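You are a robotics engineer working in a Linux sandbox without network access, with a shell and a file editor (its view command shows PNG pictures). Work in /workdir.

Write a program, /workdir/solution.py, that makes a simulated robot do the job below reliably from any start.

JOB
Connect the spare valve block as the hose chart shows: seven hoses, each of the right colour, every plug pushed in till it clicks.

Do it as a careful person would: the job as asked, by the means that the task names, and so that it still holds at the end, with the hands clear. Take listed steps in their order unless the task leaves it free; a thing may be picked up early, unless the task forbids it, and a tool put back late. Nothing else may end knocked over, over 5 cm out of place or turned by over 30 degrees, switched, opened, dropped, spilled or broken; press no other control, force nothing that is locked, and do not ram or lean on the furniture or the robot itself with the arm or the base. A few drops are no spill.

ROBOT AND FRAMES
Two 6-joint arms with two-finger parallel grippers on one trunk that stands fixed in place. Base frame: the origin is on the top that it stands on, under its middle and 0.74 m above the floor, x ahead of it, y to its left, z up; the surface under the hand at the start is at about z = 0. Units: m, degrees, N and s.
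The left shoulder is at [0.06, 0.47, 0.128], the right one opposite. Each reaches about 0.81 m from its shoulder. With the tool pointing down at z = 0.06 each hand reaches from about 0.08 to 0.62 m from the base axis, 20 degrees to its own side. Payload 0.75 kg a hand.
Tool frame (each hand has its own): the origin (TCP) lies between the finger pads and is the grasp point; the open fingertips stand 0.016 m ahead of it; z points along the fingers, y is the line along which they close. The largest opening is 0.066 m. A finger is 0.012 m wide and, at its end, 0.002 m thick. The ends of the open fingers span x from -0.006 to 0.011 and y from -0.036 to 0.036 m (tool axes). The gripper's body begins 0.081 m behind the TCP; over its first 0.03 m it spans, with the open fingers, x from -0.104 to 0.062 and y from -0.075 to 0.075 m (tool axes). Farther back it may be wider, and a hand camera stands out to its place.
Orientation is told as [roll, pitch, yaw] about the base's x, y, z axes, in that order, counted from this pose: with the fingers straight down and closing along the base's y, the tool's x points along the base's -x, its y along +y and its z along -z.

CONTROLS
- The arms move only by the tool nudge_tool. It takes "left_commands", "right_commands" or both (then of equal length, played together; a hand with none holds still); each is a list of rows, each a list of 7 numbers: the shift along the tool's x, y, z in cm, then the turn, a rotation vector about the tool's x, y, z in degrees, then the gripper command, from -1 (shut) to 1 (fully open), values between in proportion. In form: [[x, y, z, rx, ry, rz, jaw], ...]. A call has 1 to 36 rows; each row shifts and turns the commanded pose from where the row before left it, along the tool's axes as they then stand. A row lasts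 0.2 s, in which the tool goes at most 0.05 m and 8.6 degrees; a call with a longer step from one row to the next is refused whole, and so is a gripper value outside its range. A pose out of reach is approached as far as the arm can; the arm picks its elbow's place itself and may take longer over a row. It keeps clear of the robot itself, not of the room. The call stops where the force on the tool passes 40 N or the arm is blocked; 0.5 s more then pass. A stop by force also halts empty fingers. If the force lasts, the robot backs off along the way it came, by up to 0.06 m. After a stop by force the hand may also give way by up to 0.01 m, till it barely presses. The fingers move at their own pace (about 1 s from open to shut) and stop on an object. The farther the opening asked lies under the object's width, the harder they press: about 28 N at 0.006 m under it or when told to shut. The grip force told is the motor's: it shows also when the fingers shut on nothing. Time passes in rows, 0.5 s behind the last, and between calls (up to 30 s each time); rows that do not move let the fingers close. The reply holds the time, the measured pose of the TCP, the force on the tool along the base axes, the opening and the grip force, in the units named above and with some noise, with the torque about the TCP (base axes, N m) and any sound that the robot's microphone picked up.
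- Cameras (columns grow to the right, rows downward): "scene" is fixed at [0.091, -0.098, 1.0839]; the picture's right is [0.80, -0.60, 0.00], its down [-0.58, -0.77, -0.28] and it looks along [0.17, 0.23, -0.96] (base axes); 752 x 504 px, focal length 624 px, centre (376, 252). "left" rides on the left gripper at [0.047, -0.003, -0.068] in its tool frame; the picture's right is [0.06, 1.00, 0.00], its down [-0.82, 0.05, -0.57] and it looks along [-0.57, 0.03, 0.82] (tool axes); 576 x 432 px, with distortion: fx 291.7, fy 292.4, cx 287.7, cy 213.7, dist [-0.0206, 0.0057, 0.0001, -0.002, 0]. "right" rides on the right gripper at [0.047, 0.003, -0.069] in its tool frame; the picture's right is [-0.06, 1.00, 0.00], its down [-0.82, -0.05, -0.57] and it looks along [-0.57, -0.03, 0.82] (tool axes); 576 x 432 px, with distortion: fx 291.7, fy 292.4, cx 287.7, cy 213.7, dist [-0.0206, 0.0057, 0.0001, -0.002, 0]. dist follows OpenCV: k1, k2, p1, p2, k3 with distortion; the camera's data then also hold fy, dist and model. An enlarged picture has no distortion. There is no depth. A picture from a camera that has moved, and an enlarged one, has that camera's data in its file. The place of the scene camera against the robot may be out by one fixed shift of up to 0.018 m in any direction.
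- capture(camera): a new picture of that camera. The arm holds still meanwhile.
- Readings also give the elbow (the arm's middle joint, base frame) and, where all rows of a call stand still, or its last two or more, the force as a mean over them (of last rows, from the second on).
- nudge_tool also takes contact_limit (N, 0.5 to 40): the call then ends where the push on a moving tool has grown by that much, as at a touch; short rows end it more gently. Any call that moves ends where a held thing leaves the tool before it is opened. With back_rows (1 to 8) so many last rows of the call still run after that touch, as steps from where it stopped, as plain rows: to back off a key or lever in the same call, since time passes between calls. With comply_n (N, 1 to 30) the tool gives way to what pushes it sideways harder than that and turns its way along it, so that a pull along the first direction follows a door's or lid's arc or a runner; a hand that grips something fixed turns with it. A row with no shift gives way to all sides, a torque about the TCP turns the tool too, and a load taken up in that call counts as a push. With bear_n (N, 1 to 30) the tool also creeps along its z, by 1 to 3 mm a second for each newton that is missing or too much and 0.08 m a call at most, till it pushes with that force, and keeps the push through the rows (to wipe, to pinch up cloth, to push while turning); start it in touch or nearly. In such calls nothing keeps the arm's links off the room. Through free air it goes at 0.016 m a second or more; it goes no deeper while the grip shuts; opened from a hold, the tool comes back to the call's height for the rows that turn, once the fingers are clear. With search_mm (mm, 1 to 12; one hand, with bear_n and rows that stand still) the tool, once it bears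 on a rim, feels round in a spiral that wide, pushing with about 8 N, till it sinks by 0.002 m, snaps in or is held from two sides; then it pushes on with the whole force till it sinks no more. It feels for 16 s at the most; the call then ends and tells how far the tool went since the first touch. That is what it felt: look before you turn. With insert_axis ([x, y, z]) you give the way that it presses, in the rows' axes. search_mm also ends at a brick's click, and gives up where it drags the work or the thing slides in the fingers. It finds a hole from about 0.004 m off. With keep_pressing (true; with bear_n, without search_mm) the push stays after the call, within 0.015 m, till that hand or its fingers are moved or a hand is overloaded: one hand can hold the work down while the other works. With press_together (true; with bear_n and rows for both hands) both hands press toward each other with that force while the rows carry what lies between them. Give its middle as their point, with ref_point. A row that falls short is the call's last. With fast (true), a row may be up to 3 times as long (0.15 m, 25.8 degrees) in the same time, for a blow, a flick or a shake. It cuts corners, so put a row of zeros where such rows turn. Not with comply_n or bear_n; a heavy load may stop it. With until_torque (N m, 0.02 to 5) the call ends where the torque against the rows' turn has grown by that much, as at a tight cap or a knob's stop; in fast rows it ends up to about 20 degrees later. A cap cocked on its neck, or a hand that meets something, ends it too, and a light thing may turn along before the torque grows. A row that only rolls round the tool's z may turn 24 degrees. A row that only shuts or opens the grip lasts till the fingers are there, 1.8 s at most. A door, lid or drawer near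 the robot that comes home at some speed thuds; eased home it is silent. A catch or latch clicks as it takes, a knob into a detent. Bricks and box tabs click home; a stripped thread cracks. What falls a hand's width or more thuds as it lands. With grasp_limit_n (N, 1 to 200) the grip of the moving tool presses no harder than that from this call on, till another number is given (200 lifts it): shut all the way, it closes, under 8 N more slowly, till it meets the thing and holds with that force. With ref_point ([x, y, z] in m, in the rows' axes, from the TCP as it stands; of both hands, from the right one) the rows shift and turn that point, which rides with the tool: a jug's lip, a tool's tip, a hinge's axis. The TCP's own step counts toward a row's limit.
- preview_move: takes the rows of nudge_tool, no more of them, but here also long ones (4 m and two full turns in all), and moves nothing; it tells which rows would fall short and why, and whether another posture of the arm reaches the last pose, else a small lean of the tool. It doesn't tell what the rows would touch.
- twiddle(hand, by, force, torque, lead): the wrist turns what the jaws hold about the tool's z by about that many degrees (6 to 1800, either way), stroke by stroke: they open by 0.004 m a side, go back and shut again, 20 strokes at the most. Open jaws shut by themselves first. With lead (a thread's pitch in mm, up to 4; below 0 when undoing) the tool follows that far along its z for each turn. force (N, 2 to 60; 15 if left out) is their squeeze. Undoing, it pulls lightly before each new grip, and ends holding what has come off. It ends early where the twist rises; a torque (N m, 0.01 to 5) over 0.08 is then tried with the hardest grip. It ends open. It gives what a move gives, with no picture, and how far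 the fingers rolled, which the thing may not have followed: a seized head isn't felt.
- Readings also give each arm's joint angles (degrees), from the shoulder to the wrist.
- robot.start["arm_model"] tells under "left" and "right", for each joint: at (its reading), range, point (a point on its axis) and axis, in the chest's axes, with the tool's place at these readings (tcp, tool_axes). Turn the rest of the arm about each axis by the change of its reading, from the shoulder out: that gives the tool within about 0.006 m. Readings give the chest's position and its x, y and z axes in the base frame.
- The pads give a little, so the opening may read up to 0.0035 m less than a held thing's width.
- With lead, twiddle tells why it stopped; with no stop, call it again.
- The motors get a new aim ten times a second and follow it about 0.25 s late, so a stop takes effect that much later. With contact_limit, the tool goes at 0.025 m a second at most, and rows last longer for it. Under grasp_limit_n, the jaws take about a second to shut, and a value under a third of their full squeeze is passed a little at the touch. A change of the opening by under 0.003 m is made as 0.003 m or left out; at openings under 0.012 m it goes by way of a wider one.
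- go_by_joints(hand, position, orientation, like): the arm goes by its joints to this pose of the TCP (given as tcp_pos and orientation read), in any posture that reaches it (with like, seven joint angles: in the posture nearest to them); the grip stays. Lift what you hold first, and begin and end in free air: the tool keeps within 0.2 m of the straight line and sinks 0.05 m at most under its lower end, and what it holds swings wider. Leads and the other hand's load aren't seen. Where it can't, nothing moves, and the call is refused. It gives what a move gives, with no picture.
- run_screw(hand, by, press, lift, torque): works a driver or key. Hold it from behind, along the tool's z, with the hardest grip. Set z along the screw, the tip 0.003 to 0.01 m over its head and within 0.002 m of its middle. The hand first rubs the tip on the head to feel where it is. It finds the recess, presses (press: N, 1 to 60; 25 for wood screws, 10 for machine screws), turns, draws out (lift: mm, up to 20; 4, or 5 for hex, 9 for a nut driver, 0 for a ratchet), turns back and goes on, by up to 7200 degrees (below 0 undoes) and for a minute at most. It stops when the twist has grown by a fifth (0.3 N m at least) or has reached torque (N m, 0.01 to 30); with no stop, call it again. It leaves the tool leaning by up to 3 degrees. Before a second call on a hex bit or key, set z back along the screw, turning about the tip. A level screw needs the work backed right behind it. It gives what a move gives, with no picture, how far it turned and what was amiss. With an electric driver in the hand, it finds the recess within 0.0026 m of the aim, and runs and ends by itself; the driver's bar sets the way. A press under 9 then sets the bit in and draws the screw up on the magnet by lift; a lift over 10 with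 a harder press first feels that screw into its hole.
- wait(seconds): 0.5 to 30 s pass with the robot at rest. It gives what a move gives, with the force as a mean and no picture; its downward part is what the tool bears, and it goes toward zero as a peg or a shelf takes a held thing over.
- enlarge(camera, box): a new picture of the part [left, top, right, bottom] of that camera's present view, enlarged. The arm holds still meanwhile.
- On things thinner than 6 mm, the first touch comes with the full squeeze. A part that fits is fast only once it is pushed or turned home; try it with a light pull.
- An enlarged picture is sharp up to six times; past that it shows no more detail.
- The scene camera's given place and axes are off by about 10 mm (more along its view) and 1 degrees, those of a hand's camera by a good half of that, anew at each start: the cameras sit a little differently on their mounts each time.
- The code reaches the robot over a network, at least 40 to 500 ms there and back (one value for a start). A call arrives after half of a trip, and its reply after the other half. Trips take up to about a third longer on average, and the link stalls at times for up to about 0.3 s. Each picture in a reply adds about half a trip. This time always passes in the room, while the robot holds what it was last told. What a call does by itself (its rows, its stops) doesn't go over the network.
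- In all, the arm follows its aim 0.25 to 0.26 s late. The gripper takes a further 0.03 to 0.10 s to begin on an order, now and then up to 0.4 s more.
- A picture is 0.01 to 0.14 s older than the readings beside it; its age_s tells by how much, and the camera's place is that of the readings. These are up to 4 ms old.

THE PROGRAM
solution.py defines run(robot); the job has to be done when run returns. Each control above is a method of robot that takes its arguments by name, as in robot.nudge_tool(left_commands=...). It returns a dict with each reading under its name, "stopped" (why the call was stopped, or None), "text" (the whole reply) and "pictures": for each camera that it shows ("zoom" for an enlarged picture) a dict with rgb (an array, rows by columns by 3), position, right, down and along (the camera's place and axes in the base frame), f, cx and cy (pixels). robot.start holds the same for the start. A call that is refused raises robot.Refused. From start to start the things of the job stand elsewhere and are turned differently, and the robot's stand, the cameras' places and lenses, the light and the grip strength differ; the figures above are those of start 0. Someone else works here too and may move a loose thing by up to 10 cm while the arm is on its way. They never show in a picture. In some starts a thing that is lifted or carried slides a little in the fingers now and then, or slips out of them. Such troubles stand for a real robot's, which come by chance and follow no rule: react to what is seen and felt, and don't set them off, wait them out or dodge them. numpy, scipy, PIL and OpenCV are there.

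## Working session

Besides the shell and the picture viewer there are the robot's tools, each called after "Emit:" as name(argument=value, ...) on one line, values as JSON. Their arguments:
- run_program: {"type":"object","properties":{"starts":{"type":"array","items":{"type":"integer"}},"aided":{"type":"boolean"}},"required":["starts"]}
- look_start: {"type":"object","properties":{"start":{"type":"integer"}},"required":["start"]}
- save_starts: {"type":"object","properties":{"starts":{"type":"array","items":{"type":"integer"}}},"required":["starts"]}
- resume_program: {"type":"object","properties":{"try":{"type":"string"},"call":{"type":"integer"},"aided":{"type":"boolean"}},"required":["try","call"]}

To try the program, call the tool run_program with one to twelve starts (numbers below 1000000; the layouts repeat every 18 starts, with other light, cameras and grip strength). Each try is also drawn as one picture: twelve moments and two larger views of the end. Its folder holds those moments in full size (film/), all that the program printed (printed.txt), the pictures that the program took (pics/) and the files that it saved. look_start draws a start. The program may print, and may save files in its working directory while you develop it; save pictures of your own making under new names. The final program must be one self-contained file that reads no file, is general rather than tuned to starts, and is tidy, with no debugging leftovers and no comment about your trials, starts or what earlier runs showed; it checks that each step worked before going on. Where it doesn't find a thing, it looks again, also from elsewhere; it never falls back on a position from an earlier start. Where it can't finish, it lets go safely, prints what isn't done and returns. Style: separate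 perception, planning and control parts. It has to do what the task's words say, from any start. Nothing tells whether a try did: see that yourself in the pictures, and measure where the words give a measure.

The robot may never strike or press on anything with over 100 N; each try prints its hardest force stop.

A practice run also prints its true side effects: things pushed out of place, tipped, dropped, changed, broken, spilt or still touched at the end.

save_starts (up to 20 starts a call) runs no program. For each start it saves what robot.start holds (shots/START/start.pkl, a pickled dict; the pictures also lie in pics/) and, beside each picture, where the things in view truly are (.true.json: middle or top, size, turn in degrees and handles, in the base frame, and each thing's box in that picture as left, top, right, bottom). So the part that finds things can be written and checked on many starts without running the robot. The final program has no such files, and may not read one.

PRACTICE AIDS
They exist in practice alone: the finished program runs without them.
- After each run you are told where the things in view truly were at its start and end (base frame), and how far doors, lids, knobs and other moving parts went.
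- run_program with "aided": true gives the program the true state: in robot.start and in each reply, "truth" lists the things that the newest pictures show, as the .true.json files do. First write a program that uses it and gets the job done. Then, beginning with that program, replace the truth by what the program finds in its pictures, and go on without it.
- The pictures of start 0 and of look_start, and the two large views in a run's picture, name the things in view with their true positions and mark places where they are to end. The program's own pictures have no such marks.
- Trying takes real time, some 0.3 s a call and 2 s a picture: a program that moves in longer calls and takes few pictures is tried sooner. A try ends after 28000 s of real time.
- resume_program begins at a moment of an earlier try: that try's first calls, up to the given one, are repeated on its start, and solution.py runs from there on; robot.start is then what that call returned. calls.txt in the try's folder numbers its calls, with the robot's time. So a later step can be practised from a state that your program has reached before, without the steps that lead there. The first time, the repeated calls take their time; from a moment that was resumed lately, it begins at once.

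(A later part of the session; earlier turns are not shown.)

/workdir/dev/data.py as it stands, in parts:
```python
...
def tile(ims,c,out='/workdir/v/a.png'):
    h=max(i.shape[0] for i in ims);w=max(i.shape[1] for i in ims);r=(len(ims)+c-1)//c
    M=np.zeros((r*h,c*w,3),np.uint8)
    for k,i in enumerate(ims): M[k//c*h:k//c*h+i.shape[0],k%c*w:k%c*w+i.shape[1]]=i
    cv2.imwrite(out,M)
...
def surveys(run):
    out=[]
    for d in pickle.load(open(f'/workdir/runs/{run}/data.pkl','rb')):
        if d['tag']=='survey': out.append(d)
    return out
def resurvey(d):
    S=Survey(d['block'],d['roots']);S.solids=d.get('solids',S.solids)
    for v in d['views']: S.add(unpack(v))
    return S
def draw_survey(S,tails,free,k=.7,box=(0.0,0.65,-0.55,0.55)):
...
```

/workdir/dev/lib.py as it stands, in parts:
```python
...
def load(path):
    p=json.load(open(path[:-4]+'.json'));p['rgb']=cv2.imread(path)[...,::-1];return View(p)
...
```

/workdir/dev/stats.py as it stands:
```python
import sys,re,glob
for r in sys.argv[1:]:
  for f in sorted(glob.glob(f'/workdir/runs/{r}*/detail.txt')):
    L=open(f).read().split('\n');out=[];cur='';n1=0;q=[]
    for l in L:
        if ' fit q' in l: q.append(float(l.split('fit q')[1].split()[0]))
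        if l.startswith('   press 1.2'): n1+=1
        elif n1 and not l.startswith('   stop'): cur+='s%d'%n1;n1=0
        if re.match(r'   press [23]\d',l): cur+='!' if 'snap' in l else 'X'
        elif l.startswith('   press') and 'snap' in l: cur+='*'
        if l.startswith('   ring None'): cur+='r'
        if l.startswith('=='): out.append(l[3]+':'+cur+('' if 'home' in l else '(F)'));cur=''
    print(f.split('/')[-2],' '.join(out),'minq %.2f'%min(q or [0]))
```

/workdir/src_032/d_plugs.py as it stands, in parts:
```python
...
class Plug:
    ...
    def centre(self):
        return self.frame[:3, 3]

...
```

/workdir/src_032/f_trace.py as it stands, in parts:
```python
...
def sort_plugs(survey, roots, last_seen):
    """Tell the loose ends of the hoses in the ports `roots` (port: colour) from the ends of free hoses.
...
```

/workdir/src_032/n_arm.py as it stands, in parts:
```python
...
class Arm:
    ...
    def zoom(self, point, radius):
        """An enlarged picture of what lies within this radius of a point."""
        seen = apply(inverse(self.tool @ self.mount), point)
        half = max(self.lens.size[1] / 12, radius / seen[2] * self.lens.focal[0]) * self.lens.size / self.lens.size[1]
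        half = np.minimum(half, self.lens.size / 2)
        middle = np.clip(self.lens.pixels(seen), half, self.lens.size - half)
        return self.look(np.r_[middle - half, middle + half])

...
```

Emit:
run_program(starts=[30,31,32,33,34,35,36,37,38,39,40,41])

```text
start 30: the program ran to its end; ended at 1358 s after 994 calls; force stops 10, the hardest at 40 N; side effects: none; picture: runs/038_start30/film.png
truly, at the start (base frame, m): blue air hose middle [0.32, 0.312, 0.004]; hose plug middle [0.193, 0.25, 0.007], turned -64.0 degrees; hose plug middle [0.447, 0.374, 0.007], turned -64.0 degrees; blue air hose middle [0.471, 0.266, 0.004]; hose plug middle [0.33, 0.265, 0.007], turned -90.0 degrees; hose plug middle [0.612, 0.267, 0.007], turned -90.0 degrees; blue air hose middle [0.426, 0.213, 0.004]; hose plug middle [0.285, 0.213, 0.007], turned -90.0 degrees; hose plug middle [0.567, 0.213, 0.007], turned -90.0 degrees; blue air hose middle [0.366, 0.182, 0.004]; hose plug middle [0.227, 0.206, 0.007], turned -100.0 degrees; hose plug middle [0.505, 0.158, 0.007], turned -100.0 degrees; black air hose middle [0.351, -0.178, 0.006]; hose plug middle [0.226, -0.114, 0.007], turned -119.0 degrees; hose plug middle [0.477, -0.243, 0.007], turned -115.0 degrees; black air hose middle [0.396, -0.182, 0.004]
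truly, at the end (base frame, m): blue air hose middle [0.356, 0.042, 0.067]; hose plug middle [0.399, 0.087, 0.034], turned 90.0 degrees; hose plug middle [0.454, 0.019, 0.1], turned -89.0 degrees; blue air hose middle [0.354, 0.065, 0.072]; hose plug middle [0.399, 0.053, 0.034], turned 89.0 degrees; hose plug middle [0.453, 0.087, 0.1], turned -90.0 degrees; blue air hose middle [0.355, -0.009, 0.072]; hose plug middle [0.398, 0.019, 0.034], turned 89.0 degrees; hose plug middle [0.454, -0.015, 0.1], turned -90.0 degrees; blue air hose middle [0.355, 0.017, 0.071]; hose plug middle [0.399, -0.015, 0.034], turned 89.0 degrees; hose plug middle [0.454, 0.053, 0.1], turned -89.0 degrees; black air hose middle [0.355, -0.088, 0.073]; hose plug middle [0.399, -0.049, 0.034], turned 91.0 degrees; hose plug middle [0.454, -0.117, 0.1], turned 90.0 degrees; black air hose middle [0.367, -0.054, 0.058]
port E: no plug was found that the hand can take
port E: no plug was found that the hand can take
port E: no plug was found that the hand can take
port E: no plug was found that the hand can take
port E: no plug was found that the hand can take
port F: stopped in row 5 (right hand): the held thing left the tool; the commanded pose is now the measured one
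port E: no plug was found that the hand can take
Done: 1-C blue, 2-A blue, 3-D blue, 4-B blue, 5-G black, 6-E black, 7-F red.

start 31: the program ran to its end; ended at 1325 s after 935 calls; force stops 13, the hardest at 40 N; side effects: none; picture: runs/038_start31/film.png
truly, at the start (base frame, m): blue air hose middle [0.344, 0.263, 0.004]; hose plug middle [0.203, 0.256, 0.007], turned -87.0 degrees; blue air hose middle [0.505, 0.253, 0.004]; hose plug middle [0.366, 0.23, 0.007], turned -81.0 degrees; hose plug middle [0.645, 0.275, 0.007], turned -81.0 degrees; blue air hose middle [0.431, 0.227, 0.004]; hose plug middle [0.291, 0.21, 0.007], turned -83.0 degrees; hose plug middle [0.571, 0.244, 0.007], turned -83.0 degrees; blue air hose middle [0.352, 0.179, 0.004]; hose plug middle [0.211, 0.179, 0.007], turned -90.0 degrees; hose plug middle [0.493, 0.179, 0.007], turned -90.0 degrees; black air hose middle [0.333, -0.152, 0.004]; hose plug middle [0.199, -0.11, 0.007], turned -107.0 degrees; hose plug middle [0.468, -0.195, 0.007], turned -107.0 degrees; black air hose middle [0.348, -0.234, 0.004]; hose plug middle [0.208, -0.23, 0.007], turned -92.0 degrees
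truly, at the end (base frame, m): blue air hose middle [0.356, 0.044, 0.067]; hose plug middle [0.399, 0.087, 0.034], turned 90.0 degrees; hose plug middle [0.454, 0.019, 0.1], turned -90.0 degrees; blue air hose middle [0.355, 0.065, 0.071]; hose plug middle [0.399, 0.053, 0.034], turned 88.0 degrees; hose plug middle [0.454, 0.087, 0.1], turned -90.0 degrees; blue air hose middle [0.355, 0.018, 0.07]; hose plug middle [0.399, -0.015, 0.034], turned 89.0 degrees; hose plug middle [0.454, 0.053, 0.1], turned -91.0 degrees; blue air hose middle [0.355, -0.009, 0.072]; hose plug middle [0.399, 0.019, 0.034], turned 89.0 degrees; hose plug middle [0.454, -0.015, 0.1], turned -89.0 degrees; black air hose middle [0.355, -0.083, 0.072]; hose plug middle [0.399, -0.049, 0.034], turned 91.0 degrees; hose plug middle [0.454, -0.117, 0.1], turned -90.0 degrees; black air hose middle [0.355, -0.055, 0.075]
port D: stopped in row 5 (left hand): the held thing left the tool; the commanded pose is now the measured one
Done: 1-C blue, 2-A blue, 3-D blue, 4-B blue, 5-G black, 6-E black, 7-F red.

start 32: the program ran to its end; ended at 1102 s after 866 calls; force stops 12, the hardest at 40 N; side effects: none; picture: runs/038_start32/film.png
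truly, at the start (base frame, m): blue air hose middle [0.524, 0.232, 0.004]; hose plug middle [0.383, 0.228, 0.007], turned -88.0 degrees; hose plug middle [0.665, 0.236, 0.007], turned -88.0 degrees; blue air hose middle [0.394, 0.266, 0.004]; hose plug middle [0.253, 0.266, 0.007], turned -90.0 degrees; hose plug middle [0.535, 0.265, 0.007], turned -90.0 degrees; blue air hose middle [0.356, 0.207, 0.004]; hose plug middle [0.215, 0.211, 0.007], turned -92.0 degrees; hose plug middle [0.497, 0.203, 0.007], turned -92.0 degrees; blue air hose middle [0.316, 0.142, 0.004]; hose plug middle [0.175, 0.135, 0.007], turned -87.0 degrees; hose plug middle [0.457, 0.149, 0.007], turned -87.0 degrees; black air hose middle [0.382, -0.176, 0.004]; hose plug middle [0.242, -0.167, 0.007], turned -94.0 degrees; hose plug middle [0.523, -0.186, 0.007], turned -94.0 degrees; black air hose middle [0.391, -0.245, 0.004]
truly, at the end (base frame, m): blue air hose middle [0.355, 0.065, 0.072]; hose plug middle [0.399, 0.053, 0.034], turned 89.0 degrees; hose plug middle [0.454, 0.087, 0.1], turned -89.0 degrees; blue air hose middle [0.356, 0.042, 0.067]; hose plug middle [0.399, 0.087, 0.034], turned 90.0 degrees; hose plug middle [0.454, 0.019, 0.1], turned -89.0 degrees; blue air hose middle [0.355, -0.008, 0.075]; hose plug middle [0.399, 0.019, 0.034], turned 90.0 degrees; hose plug middle [0.454, -0.015, 0.1], turned -89.0 degrees; blue air hose middle [0.355, 0.018, 0.072]; hose plug middle [0.399, -0.015, 0.034], turned 89.0 degrees; hose plug middle [0.454, 0.053, 0.1], turned -90.0 degrees; black air hose middle [0.355, -0.084, 0.07]; hose plug middle [0.399, -0.049, 0.034], turned 91.0 degrees; hose plug middle [0.454, -0.117, 0.1], turned -90.0 degrees; black air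 hose middle [0.356, -0.05, 0.069]
port E: stopped in row 6 (right hand): the held thing left the tool; the commanded pose is now the measured one
Done: 1-C blue, 2-A blue, 3-D blue, 4-B blue, 5-G black, 6-E black, 7-F red.

start 33: the program ran to its end; ended at 1211 s after 873 calls; force stops 12, the hardest at 40 N; side effects: none; picture: runs/038_start33/film.png
truly, at the start (base frame, m): blue air hose middle [0.524, 0.337, 0.004]; hose plug middle [0.395, 0.28, 0.007], turned -66.0 degrees; hose plug middle [0.652, 0.395, 0.007], turned -66.0 degrees; blue air hose middle [0.429, 0.263, 0.004]; hose plug middle [0.288, 0.267, 0.007], turned -92.0 degrees; hose plug middle [0.57, 0.258, 0.007], turned -92.0 degrees; blue air hose middle [0.347, 0.18, 0.004]; hose plug middle [0.206, 0.167, 0.007], turned -85.0 degrees; hose plug middle [0.487, 0.192, 0.007], turned -85.0 degrees; blue air hose middle [0.406, 0.142, 0.004]; hose plug middle [0.265, 0.144, 0.007], turned -91.0 degrees; hose plug middle [0.547, 0.139, 0.007], turned -91.0 degrees; black air hose middle [0.388, -0.183, 0.004]; hose plug middle [0.247, -0.176, 0.007], turned -93.0 degrees; hose plug middle [0.529, -0.191, 0.007], turned -93.0 degrees; black air hose middle [0.388, -0.29, 0.016]
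truly, at the end (base frame, m): blue air hose middle [0.356, 0.043, 0.067]; hose plug middle [0.399, 0.087, 0.034], turned 90.0 degrees; hose plug middle [0.454, 0.019, 0.1], turned -90.0 degrees; blue air hose middle [0.354, 0.065, 0.073]; hose plug middle [0.399, 0.053, 0.034], turned 89.0 degrees; hose plug middle [0.454, 0.087, 0.101], turned -87.0 degrees; blue air hose middle [0.355, -0.009, 0.071]; hose plug middle [0.399, 0.019, 0.034], turned 89.0 degrees; hose plug middle [0.454, -0.015, 0.1], turned -89.0 degrees; blue air hose middle [0.355, 0.016, 0.07]; hose plug middle [0.399, -0.015, 0.034], turned 89.0 degrees; hose plug middle [0.453, 0.053, 0.1], turned -89.0 degrees; black air hose middle [0.355, -0.084, 0.07]; hose plug middle [0.399, -0.049, 0.034], turned 92.0 degrees; hose plug middle [0.454, -0.117, 0.1], turned -90.0 degrees; black air hose middle [0.355, -0.055, 0.073]
Done: 1-C blue, 2-A blue, 3-D blue, 4-B blue, 5-G black, 6-E black, 7-F red.

start 34: the program ran to its end; ended at 1296 s after 916 calls; force stops 14, the hardest at 40 N; side effects: none; picture: runs/038_start34/film.png
truly, at the start (base frame, m): blue air hose middle [0.288, 0.302, 0.004]; hose plug middle [0.148, 0.318, 0.007], turned -96.0 degrees; hose plug middle [0.428, 0.286, 0.007], turned -97.0 degrees; blue air hose middle [0.335, 0.182, 0.008]; hose plug middle [0.195, 0.196, 0.007], turned -97.0 degrees; hose plug middle [0.476, 0.174, 0.008], turned -91.0 degrees; blue air hose middle [0.416, 0.182, 0.006]; hose plug middle [0.291, 0.118, 0.008], turned -63.0 degrees; hose plug middle [0.542, 0.246, 0.007], turned -63.0 degrees; blue air hose middle [0.39, 0.151, 0.004]; hose plug middle [0.25, 0.133, 0.007], turned -83.0 degrees; hose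 plug middle [0.529, 0.171, 0.007], turned -82.0 degrees; black air hose middle [0.376, -0.182, 0.004]; hose plug middle [0.236, -0.172, 0.007], turned -95.0 degrees; hose plug middle [0.517, -0.194, 0.007], turned -95.0 degrees; black air hose middle [0.407, -0.234, 0.004]
truly, at the end (base frame, m): blue air hose middle [0.356, 0.042, 0.068]; hose plug middle [0.399, 0.087, 0.034], turned 90.0 degrees; hose plug middle [0.454, 0.019, 0.1], turned -90.0 degrees; blue air hose middle [0.354, 0.067, 0.072]; hose plug middle [0.399, 0.053, 0.034], turned 90.0 degrees; hose plug middle [0.454, 0.087, 0.1], turned 96.0 degrees; blue air hose middle [0.355, -0.01, 0.071]; hose plug middle [0.399, 0.019, 0.034], turned 90.0 degrees; hose plug middle [0.454, -0.015, 0.1], turned -100.0 degrees; blue air hose middle [0.355, 0.017, 0.071]; hose plug middle [0.399, -0.015, 0.034], turned 89.0 degrees; hose plug middle [0.453, 0.053, 0.1], turned -88.0 degrees; black air hose middle [0.355, -0.084, 0.07]; hose plug middle [0.399, -0.049, 0.034], turned 91.0 degrees; hose plug middle [0.454, -0.117, 0.1], turned -90.0 degrees; black air hose middle [0.354, -0.054, 0.074]
Done: 1-C blue, 2-A blue, 3-D blue, 4-B blue, 5-G black, 6-E black, 7-F red.

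start 35: the program ran to its end; ended at 1102 s after 874 calls; force stops 11, the hardest at 40 N; side effects: none; picture: runs/038_start35/film.png
truly, at the start (base frame, m): blue air hose middle [0.499, 0.307, 0.004]; hose plug middle [0.358, 0.299, 0.007], turned -86.0 degrees; hose plug middle [0.64, 0.316, 0.007], turned -87.0 degrees; blue air hose middle [0.408, 0.267, 0.004]; hose plug middle [0.267, 0.264, 0.007], turned -89.0 degrees; hose plug middle [0.549, 0.271, 0.007], turned -89.0 degrees; blue air hose middle [0.478, 0.216, 0.004]; hose plug middle [0.34, 0.187, 0.007], turned -78.0 degrees; hose plug middle [0.616, 0.244, 0.007], turned -78.0 degrees; blue air hose middle [0.396, 0.132, 0.004]; hose plug middle [0.256, 0.115, 0.007], turned -83.0 degrees; hose plug middle [0.536, 0.149, 0.007], turned -83.0 degrees; black air hose middle [0.349, -0.197, 0.004]; hose plug middle [0.209, -0.209, 0.007], turned -85.0 degrees; hose plug middle [0.49, -0.185, 0.007], turned -85.0 degrees; black air hose middle [0.488, -0.241, 0.004]
truly, at the end (base frame, m): blue air hose middle [0.356, 0.042, 0.066]; hose plug middle [0.399, 0.087, 0.034], turned 90.0 degrees; hose plug middle [0.454, 0.019, 0.1], turned -91.0 degrees; blue air hose middle [0.355, 0.063, 0.071]; hose plug middle [0.399, 0.053, 0.034], turned 89.0 degrees; hose plug middle [0.454, 0.087, 0.1], turned -90.0 degrees; blue air hose middle [0.355, -0.008, 0.071]; hose plug middle [0.399, 0.019, 0.034], turned 89.0 degrees; hose plug middle [0.454, -0.015, 0.1], turned -90.0 degrees; blue air hose middle [0.356, 0.016, 0.07]; hose plug middle [0.399, -0.015, 0.034], turned 89.0 degrees; hose plug middle [0.454, 0.053, 0.1], turned -90.0 degrees; black air hose middle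 [0.355, -0.084, 0.07]; hose plug middle [0.399, -0.049, 0.034], turned 91.0 degrees; hose plug middle [0.454, -0.117, 0.1], turned -90.0 degrees; black air hose middle [0.355, -0.055, 0.073]
Done: 1-C blue, 2-A blue, 3-D blue, 4-B blue, 5-G black, 6-E black, 7-F red.

start 36: the program ran to its end; ended at 1181 s after 945 calls; force stops 17, the hardest at 40 N; side effects: none; picture: runs/038_start36/film.png
truly, at the start (base frame, m): blue air hose middle [0.329, 0.375, 0.004]; hose plug middle [0.192, 0.409, 0.007], turned -104.0 degrees; hose plug middle [0.466, 0.341, 0.007], turned -104.0 degrees; blue air hose middle [0.306, 0.305, 0.004]; hose plug middle [0.167, 0.329, 0.007], turned -100.0 degrees; hose plug middle [0.445, 0.282, 0.007], turned -100.0 degrees; blue air hose middle [0.351, 0.256, 0.004]; hose plug middle [0.21, 0.269, 0.007], turned -95.0 degrees; hose plug middle [0.491, 0.244, 0.007], turned -95.0 degrees; blue air hose middle [0.341, 0.187, 0.004]; hose plug middle [0.201, 0.173, 0.007], turned -84.0 degrees; hose plug middle [0.482, 0.201, 0.007], turned -84.0 degrees; black air hose middle [0.479, -0.163, 0.004]; hose plug middle [0.341, -0.134, 0.007], turned -103.0 degrees; hose plug middle [0.618, -0.182, 0.007], turned -95.0 degrees; black air hose middle [0.431, -0.104, 0.004]
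truly, at the end (base frame, m): blue air hose middle [0.356, 0.092, 0.067]; hose plug middle [0.398, 0.137, 0.034], turned 90.0 degrees; hose plug middle [0.454, 0.069, 0.1], turned -89.0 degrees; blue air hose middle [0.354, 0.116, 0.072]; hose plug middle [0.399, 0.103, 0.034], turned 89.0 degrees; hose plug middle [0.454, 0.137, 0.1], turned -89.0 degrees; blue air hose middle [0.355, 0.042, 0.073]; hose plug middle [0.398, 0.069, 0.034], turned 89.0 degrees; hose plug middle [0.454, 0.035, 0.1], turned -90.0 degrees; blue air hose middle [0.355, 0.068, 0.072]; hose plug middle [0.399, 0.035, 0.034], turned 90.0 degrees; hose plug middle [0.454, 0.103, 0.101], turned -89.0 degrees; black air hose middle [0.355, -0.034, 0.07]; hose plug middle [0.399, 0.001, 0.034], turned 91.0 degrees; hose plug middle [0.454, -0.067, 0.1], turned -90.0 degrees; black air hose middle [0.355, -0.003, 0.071]
port A: stopped in row 5 (left hand): the held thing left the tool; the commanded pose is now the measured one
Done: 1-C blue, 2-A blue, 3-D blue, 4-B blue, 5-G black, 6-E black, 7-F red.

start 37: the program ran to its end; ended at 1322 s after 886 calls; force stops 12, the hardest at 40 N; side effects: none; picture: runs/038_start37/film.png
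truly, at the start (base frame, m): blue air hose middle [0.358, 0.296, 0.008]; hose plug middle [0.248, 0.384, 0.007], turned -127.0 degrees; hose plug middle [0.46, 0.199, 0.007], turned -140.0 degrees; blue air hose middle [0.438, 0.304, 0.004]; hose plug middle [0.297, 0.306, 0.007], turned -89.0 degrees; hose plug middle [0.578, 0.297, 0.007], turned -93.0 degrees; blue air hose middle [0.37, 0.237, 0.004]; hose plug middle [0.23, 0.255, 0.007], turned -97.0 degrees; hose plug middle [0.51, 0.219, 0.007], turned -97.0 degrees; blue air hose middle [0.373, 0.151, 0.004]; hose plug middle [0.232, 0.147, 0.007], turned -88.0 degrees; hose plug middle [0.514, 0.156, 0.007], turned -88.0 degrees; black air hose middle [0.378, -0.197, 0.004]; hose plug middle [0.24, -0.219, 0.007], turned -77.0 degrees; hose plug middle [0.519, -0.195, 0.007], turned -94.0 degrees; black air hose middle [0.292, -0.178, 0.006]
truly, at the end (base frame, m): blue air hose middle [0.354, 0.066, 0.073]; hose plug middle [0.399, 0.053, 0.034], turned 87.0 degrees; hose plug middle [0.454, 0.087, 0.1], turned -92.0 degrees; blue air hose middle [0.356, 0.043, 0.067]; hose plug middle [0.399, 0.087, 0.034], turned 90.0 degrees; hose plug middle [0.454, 0.019, 0.1], turned -90.0 degrees; blue air hose middle [0.355, -0.008, 0.073]; hose plug middle [0.399, 0.019, 0.034], turned 89.0 degrees; hose plug middle [0.453, -0.015, 0.1], turned -89.0 degrees; blue air hose middle [0.355, 0.018, 0.071]; hose plug middle [0.399, -0.015, 0.034], turned 90.0 degrees; hose plug middle [0.454, 0.054, 0.1], turned -92.0 degrees; black air hose middle [0.355, -0.055, 0.073]; hose plug middle [0.399, -0.083, 0.034], turned 91.0 degrees; hose plug middle [0.454, -0.049, 0.1], turned -90.0 degrees; black air hose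 middle [0.356, -0.081, 0.071]
Done: 1-C blue, 2-A blue, 3-D blue, 4-B blue, 5-G black, 6-E black, 7-F red.

start 38: the program ran to its end; ended at 1119 s after 906 calls; force stops 14, the hardest at 40 N; side effects: none; picture: runs/038_start38/film.png
truly, at the start (base frame, m): blue air hose middle [0.363, 0.319, 0.004]; hose plug middle [0.223, 0.303, 0.007], turned -84.0 degrees; hose plug middle [0.503, 0.335, 0.007], turned -84.0 degrees; blue air hose middle [0.328, 0.25, 0.004]; hose plug middle [0.188, 0.233, 0.007], turned -83.0 degrees; hose plug middle [0.468, 0.266, 0.007], turned -83.0 degrees; blue air hose middle [0.324, 0.203, 0.004]; hose plug middle [0.184, 0.191, 0.007], turned -85.0 degrees; hose plug middle [0.464, 0.217, 0.007], turned -83.0 degrees; blue air hose middle [0.4, 0.191, 0.004]; hose plug middle [0.263, 0.159, 0.007], turned -77.0 degrees; hose plug middle [0.538, 0.224, 0.007], turned -76.0 degrees; black air hose middle [0.401, -0.188, 0.004]; hose plug middle [0.26, -0.19, 0.007], turned -89.0 degrees; hose plug middle [0.542, -0.187, 0.007], turned -89.0 degrees; black air hose middle [0.369, -0.232, 0.007]
truly, at the end (base frame, m): blue air hose middle [0.356, 0.042, 0.067]; hose plug middle [0.399, 0.087, 0.034], turned 90.0 degrees; hose plug middle [0.454, 0.019, 0.1], turned -89.0 degrees; blue air hose middle [0.354, 0.065, 0.072]; hose plug middle [0.399, 0.054, 0.034], turned 88.0 degrees; hose plug middle [0.453, 0.087, 0.101], turned -89.0 degrees; blue air hose middle [0.355, -0.009, 0.07]; hose plug middle [0.399, 0.019, 0.034], turned 89.0 degrees; hose plug middle [0.454, -0.015, 0.1], turned -89.0 degrees; blue air hose middle [0.355, 0.018, 0.07]; hose plug middle [0.398, -0.014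, 0.034], turned 89.0 degrees; hose plug middle [0.454, 0.053, 0.1], turned -90.0 degrees; black air hose middle [0.355, -0.055, 0.074]; hose plug middle [0.399, -0.083, 0.034], turned 91.0 degrees; hose plug middle [0.454, -0.049, 0.1], turned -90.0 degrees; black air hose middle [0.354, -0.085, 0.071]
port C: stopped in row 7 (left hand): the held thing left the tool; the commanded pose is now the measured one
Done: 1-C blue, 2-A blue, 3-D blue, 4-B blue, 5-G black, 6-E black, 7-F red.

start 39: the program ran to its end; ended at 1105 s after 838 calls; force stops 11, the hardest at 40 N; side effects: none; picture: runs/038_start39/film.png
truly, at the start (base frame, m): blue air hose middle [0.432, 0.31, 0.004]; hose plug middle [0.292, 0.294, 0.007], turned -84.0 degrees; hose plug middle [0.572, 0.325, 0.007], turned -84.0 degrees; blue air hose middle [0.321, 0.257, 0.007]; hose plug middle [0.188, 0.302, 0.007], turned -106.0 degrees; hose plug middle [0.45, 0.2, 0.008], turned -118.0 degrees; blue air hose middle [0.449, 0.248, 0.004]; hose plug middle [0.31, 0.224, 0.007], turned -79.0 degrees; hose plug middle [0.589, 0.266, 0.007], turned -84.0 degrees; blue air hose middle [0.395, 0.155, 0.004]; hose plug middle [0.254, 0.149, 0.007], turned -87.0 degrees; hose plug middle [0.536, 0.162, 0.007], turned -87.0 degrees; black air hose middle [0.371, -0.182, 0.004]; hose plug middle [0.23, -0.187, 0.007], turned -88.0 degrees; hose plug middle [0.512, -0.179, 0.007], turned -88.0 degrees; black air hose middle [0.407, -0.234, 0.004]
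truly, at the end (base frame, m): blue air hose middle [0.356, 0.042, 0.066]; hose plug middle [0.399, 0.087, 0.034], turned 90.0 degrees; hose plug middle [0.454, 0.019, 0.1], turned -89.0 degrees; blue air hose middle [0.355, 0.074, 0.073]; hose plug middle [0.399, 0.053, 0.034], turned -89.0 degrees; hose plug middle [0.454, 0.087, 0.1], turned 90.0 degrees; blue air hose middle [0.355, -0.01, 0.07]; hose plug middle [0.398, 0.019, 0.034], turned 89.0 degrees; hose plug middle [0.454, -0.015, 0.1], turned -89.0 degrees; blue air hose middle [0.356, 0.016, 0.07]; hose plug middle [0.399, -0.015, 0.034], turned 89.0 degrees; hose plug middle [0.454, 0.053, 0.1], turned -91.0 degrees; black air hose middle [0.355, -0.084, 0.071]; hose plug middle [0.399, -0.049, 0.034], turned 91.0 degrees; hose plug middle [0.454, -0.117, 0.1], turned -90.0 degrees; black air hose middle [0.355, -0.055, 0.074]
Done: 1-C blue, 2-A blue, 3-D blue, 4-B blue, 5-G black, 6-E black, 7-F red.

start 40: the program ran to its end; ended at 1215 s after 961 calls; force stops 19, the hardest at 40 N; side effects: none; picture: runs/038_start40/film.png
truly, at the start (base frame, m): blue air hose middle [0.355, 0.279, 0.004]; hose plug middle [0.214, 0.282, 0.007], turned -92.0 degrees; hose plug middle [0.496, 0.275, 0.007], turned -93.0 degrees; blue air hose middle [0.397, 0.224, 0.006]; hose plug middle [0.337, 0.096, 0.007], turned -25.0 degrees; hose plug middle [0.447, 0.355, 0.007], turned -17.0 degrees; blue air hose middle [0.422, 0.101, 0.004]; hose plug middle [0.288, 0.058, 0.007], turned -75.0 degrees; hose plug middle [0.552, 0.156, 0.007], turned -64.0 degrees; blue air hose middle [0.429, 0.153, 0.009]; hose plug middle [0.325, 0.248, 0.007], turned 47.0 degrees; hose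 plug middle [0.533, 0.058, 0.007], turned 48.0 degrees; black air hose middle [0.337, -0.215, 0.005]; hose plug middle [0.197, -0.236, 0.007], turned -82.0 degrees; hose plug middle [0.476, -0.196, 0.014], turned -83.0 degrees; black air hose middle [0.401, -0.267, 0.004]
truly, at the end (base frame, m): blue air hose middle [0.355, 0.015, 0.072]; hose plug middle [0.399, 0.003, 0.034], turned 88.0 degrees; hose plug middle [0.454, 0.037, 0.1], turned -90.0 degrees; blue air hose middle [0.355, -0.032, 0.073]; hose plug middle [0.398, -0.065, 0.034], turned 89.0 degrees; hose plug middle [0.453, 0.003, 0.1], turned 92.0 degrees; blue air hose middle [0.355, -0.057, 0.074]; hose plug middle [0.399, -0.031, 0.034], turned 89.0 degrees; hose plug middle [0.454, -0.065, 0.1], turned -89.0 degrees; blue air hose middle [0.356, -0.007, 0.07]; hose plug middle [0.399, 0.037, 0.034], turned -90.0 degrees; hose plug middle [0.454, -0.031, 0.1], turned 91.0 degrees; black air hose middle [0.355, -0.134, 0.069]; hose plug middle [0.399, -0.099, 0.034], turned 91.0 degrees; hose plug middle [0.454, -0.167, 0.1], turned -88.0 degrees; black air hose middle [0.356, -0.102, 0.07]
Done: 1-C blue, 2-A blue, 3-D blue, 4-B blue, 5-G black, 6-E black, 7-F red.

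start 41: the program ran to its end; ended at 1431 s after 932 calls; force stops 14, the hardest at 40 N; side effects: none; picture: runs/038_start41/film.png
truly, at the start (base frame, m): blue air hose middle [0.281, 0.275, 0.004]; hose plug middle [0.147, 0.23, 0.007], turned -71.0 degrees; hose plug middle [0.415, 0.319, 0.007], turned -72.0 degrees; blue air hose middle [0.419, 0.229, 0.004]; hose plug middle [0.278, 0.23, 0.007], turned -90.0 degrees; hose plug middle [0.56, 0.228, 0.007], turned -91.0 degrees; blue air hose middle [0.283, 0.152, 0.007]; hose plug middle [0.165, 0.075, 0.007], turned -55.0 degrees; hose plug middle [0.407, 0.219, 0.007], turned -65.0 degrees; blue air hose middle [0.354, 0.174, 0.004]; hose plug middle [0.216, 0.201, 0.007], turned -105.0 degrees; hose plug middle [0.495, 0.165, 0.007], turned -89.0 degrees; black air hose middle [0.418, -0.23, 0.004]; hose plug middle [0.277, -0.218, 0.007], turned -94.0 degrees; hose plug middle [0.557, -0.25, 0.007], turned -99.0 degrees; black air hose middle [0.254, -0.243, 0.01]
truly, at the end (base frame, m): blue air hose middle [0.306, 0.043, 0.067]; hose plug middle [0.349, 0.087, 0.034], turned 90.0 degrees; hose plug middle [0.404, 0.019, 0.1], turned -89.0 degrees; blue air hose middle [0.305, 0.064, 0.072]; hose plug middle [0.349, 0.053, 0.034], turned 89.0 degrees; hose plug middle [0.404, 0.087, 0.1], turned -90.0 degrees; blue air hose middle [0.305, 0.021, 0.071]; hose plug middle [0.349, -0.015, 0.034], turned 88.0 degrees; hose plug middle [0.404, 0.053, 0.1], turned -90.0 degrees; blue air hose middle [0.305, -0.008, 0.074]; hose plug middle [0.349, 0.019, 0.034], turned 90.0 degrees; hose plug middle [0.404, -0.015, 0.1], turned -90.0 degrees; black air hose middle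 [0.305, -0.082, 0.071]; hose plug middle [0.349, -0.049, 0.034], turned 91.0 degrees; hose plug middle [0.404, -0.117, 0.1], turned -90.0 degrees; black air hose middle [0.305, -0.053, 0.072]
port 4: stopped in row 5 (left hand): the held thing left the tool; the commanded pose is now the measured one
port B: stopped in row 6 (left hand): the held thing left the tool; the commanded pose is now the measured one
Done: 1-C blue, 2-A blue, 3-D blue, 4-B blue, 5-G black, 6-E black, 7-F red.
```

```bash
cd /workdir && grep "!!\|==\|chose\|tails\|loose" runs/038_start30/detail.txt | sed -n '/== 7 home/,/== D home/p' | cut -c1-175 | awk 'NR<8||NR>32'; cd dev; python stats.py 038 | cut -c1-170; grep -h "calib" ../runs/038*/detail.txt | awk '{print $2,$3}' | sort | uniq -c | tr '\n' ' '; grep -c "chart False" ../runs/038*/detail.txt | cut -d: -f2 | tr '\n' ' '
python - <<'E'
import cv2,numpy as np
ims=[cv2.imread(f'/workdir/runs/038_start{s}/film.png')[600:] for s in (30,34)]
cv2.imwrite('/workdir/v/a.png',np.vstack(ims))
E
```

```text
== 7 home call 478 t 653.2
  tails {'1': (141, 144, 158), '2': (137, 104, 158), '3': (133, 66, 158), '4': (131, 12, 165), '5': (127, -58, 180), '7': (129, -164, -173)} missing ['6'] free 0
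  tails {'1': (141, 144, 158), '2': (137, 104, 158), '3': (133, 66, 158), '4': (131, 12, 165), '5': (131, -58, 180), '7': (126, -165, -173)} missing ['6'] free 0
!! port E: no plug was found that the hand can take
== E FAILED call 490 t 674.7
  tails {'1': (143, 144, 158), '2': (139, 104, 158), '3': (139, 64, 158), '4': (130, 12, 165), '5': (129, -58, 180), '7': (128, -164, -173)} missing ['6'] free 0
  tails {'1': (143, 144, 158), '2': (139, 104, 158), '3': (139, 64, 158), '4': (130, 12, 165), '5': (129, -58, 180), '7': (128, -165, -173)} missing ['6'] free 0
  loose [129.2 -58.7   7. ] [  0.   0. 180.] flat
== G home call 685 t 945.3
  tails {'1': (133, 153, 158), '2': (131, 109, 165), '3': (129, 69, 165), '4': (129, 19, 165)} missing ['6'] free 0
  chose blue [129.1  69.    7. ] 165 score 0.92
  loose [131.   69.2   7. ] [  0.   0. 165.] flat
== D home call 740 t 1020.1
038_start30 4:s7X* 3:s9! 2:s7* 1:s8! 5:s8! 6:s8! 7:s11! E:(F) E:(F) E:(F) E:(F) E:(F) F:(F) F:s8X! G:s6! D:s9! C:s9X! B:s9* A:s9! E:(F) E:s9! minq 0.13
038_start31 4:s9! 3:s8X* 2:s8! 1:s9! 5:s11! 6:s9! 7:s8! E:s8! F:s9! G:s7! D:(F) D:s10XX* C:s8! B:s8X* A:s9! minq 0.13
038_start32 4:s7* 3:s6! 2:s8! 1:s9! 5:s10! 6:s7! 7:s9* E:(F) E:s11! F:s7! G:s9! D:s9! C:s8! B:s9! A:s8! minq 0.12
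038_start33 4:s9! 3:s12! 2:s9! 1:s9! 5:s8X! 6:s8! 7:s8! E:s9! F:s9! G:s9s8! D:s8! C:s8! B:s9* A:s8! minq 0.14
038_start34 4:s8X! 3:s8! 2:s9! 1:s9! 5:s7! 6:s8s9! 7:s10! E:s10! F:s10! G:s9s9s9! D:s9! C:s10X! B:s9! A:s7! minq 0.12
038_start35 4:s10XX 3:s7! 2:s8! 1:s9! 5:s8! 6:s9! 7:s9! E:s8! F:s8! G:s9! D:s9! C:s6* B:s8!X A:s9! minq 0.15
038_start36 4:s11X! 3:s12X* 2:s9! 1:s9! 5:s8X! 6:s7! 7:s7! E:s5! F:s8X! G:s9X! D:s9! C:s9X! B:s9! A:(F) A:s8! minq 0.14
038_start37 4:s10!X 3:s7! 2:s8! 1:s10! 5:s7! 6:s8* 7:s7* E:s10* F:s7! G:s9X! D:s9! C:s9! B:s8X! A:s8! minq 0.13
038_start38 4:s7! 3:s8! 2:s8! 1:s9! 5:s8* 6:s12* 7:s8! E:s8! F:s8! G:s8! D:s9X! C:(F) C:s12X! B:s8X! A:s8! minq 0.13
038_start39 4:s12! 3:s8* 2:s8! 1:s8! 5:s10! 6:s7! 7:s7! E:s9! F:s9! G:s9! D:s9X! C:s11! B:s9! A:s8! minq 0.14
038_start40 4:s11X! 3:s9X! 2:s7! 1:s9X! 5:s8* 6:s7! 7:s9! E:s8! F:s9! G:s8! D:s9X! C:s9! B:s8XX!X A:s9! minq 0.15
038_start41 4:(F) 4:s9! 3:s9! 2:s8! 1:s8! 5:s10X! 6:s9! 7:s11! E:s7* F:s8! G:s7X! D:s12! C:s7! B:(F) B:s10! A:s7X! minq 0.15
     12 left 1      12 left 2      12 left 3      15 left 4      12 left 5      12 right 1      12 right 2      12 right 3      12 right 4      12 right 5 0 0 1 0 0 0 0 1 0 0 0 0 
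```

View /workdir/v/a.png

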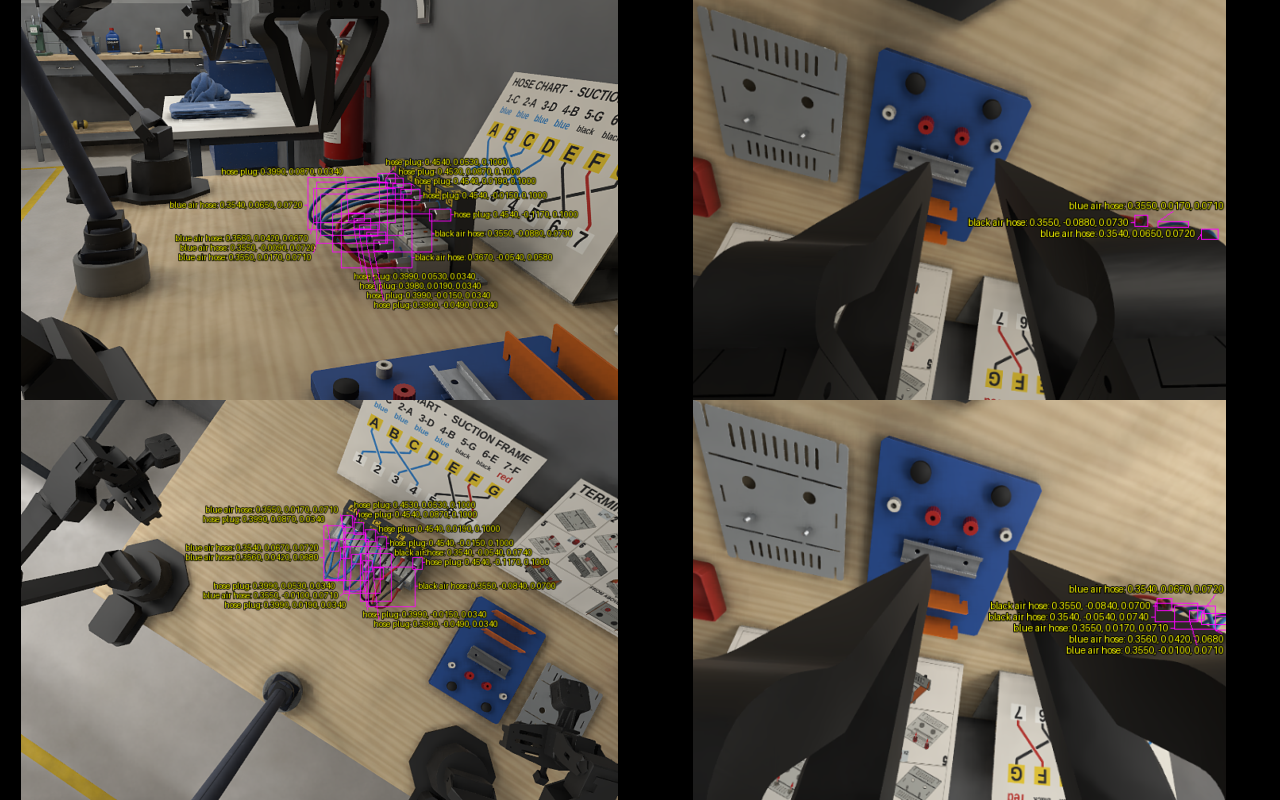

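```bash
cd /workdir/dev && python - <<'E'
from data import *
S=surveys('038_start30');ims=[]
c=[d for d in S if len(d['roots'])==7 and len(d['views'])>=5][0]
last=[d for d in S if list(d['roots'])==['6']]
for d in (c,last[1],last[-1]):
    s=resurvey(d);t,f=sort_plugs(s,d['roots'],d['last'])
    print([(p.colour,(p.centre[:2]*1000).round(),round(p.yaw),round(p.score,2)) for p in s.plugs if p.centre[1]<0.0],list(t))
    ims.append(draw_survey(s,t,f,k=1.1,box=(0.03,0.42,-0.27,0.12)))
Z=sorted(glob.glob('/workdir/runs/038_start30/pics/*zoom.png'),key=lambda f:int(os.path.basename(f).split('_')[0]))
ims.append(cv2.resize(cv2.imread(Z[-1]),(430,322)))
D=[d for d in pickle.load(open('/workdir/runs/038_start34/data.pkl','rb')) if d['tag']=='fit' and d['sunk']>0.013]
for d in (D[-4],D[-1]): ims.append(cv2.resize(bgr(d['v']['rgb']),(430,322)))
tile(ims,3)
E
grep "clicked True\|^==" ../runs/038_start34/detail.txt | tail -8;  grep "!!\|==\|chose\|tails\|loose\|tip" ../runs/038_start30/detail.txt | tail -12 | cut -c1-140
```

```text
[('black', array([131., -58.]), 180, 0.9), ('red', array([ 126., -165.]), -173, 0.87), ('black', array([173., -66.]), -173, 0.86), ('black', array([ 585., -246.]), 165, 0.62), ('black', array([ 52., -19.]), 60, 0.59), ('blue', array([ 333., -376.]), 15, 0.56)] ['1', '2', '3', '4', '5', '7']
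[('black', array([165., -65.]), 180, 0.89), ('black', array([ 587., -247.]), 165, 0.6), ('black', array([375.,  -5.]), 22, 0.58), ('blue', array([ 331., -377.]), 15, 0.56), ('black', array([13., -2.]), 15, 0.56), ('black', array([ 55., -18.]), 60, 0.56)] []
[('black', array([167., -65.]), 180, 0.89)] ['6']
   tip [13.4  0.1 -0.4] collar [-28.   -0.2  -0.4] clicked True
== D home call 734 t 1043.5
   tip [14.1  0.2 -0.7] collar [-27.3  -0.1   0.5] clicked True
== C home call 803 t 1136.6
   tip [13.6  0.1 -0.9] collar [-27.7  -0.    1.6] clicked True
== B home call 860 t 1215.5
   tip [13.8  0.1 -0.5] collar [-27.6   0.   -0.2] clicked True
== A home call 915 t 1292.0
  tails {} missing ['6'] free 0
!! port E: no plug was found that the hand can take
== E FAILED call 936 t 1281.4
  tails {'6': (167, -65, 180)} missing [] free 0
  chose black [166.9 -65.4   7. ] 180 score 0.89
  loose [165.4 -68.6   7. ] [   0.    0. -172.] flat
   tip [-17.5  -2.6  -1.2] collar [-58.8  -2.4   0.7] clicked False
   tip [ 7.7 -0.4 -0.5] collar [-33.7  -0.4  -1.5] clicked False
   tip [ 7.5 -0.2 -0.5] collar [-33.8   2.    0.9] clicked False
   tip [13.6 -0.1 -0.5] collar [-27.8   0.5   0. ] clicked True
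== E home call 993 t 1354.2
!! Done: 1-C blue, 2-A blue, 3-D blue, 4-B blue, 5-G black, 6-E black, 7-F red.
```

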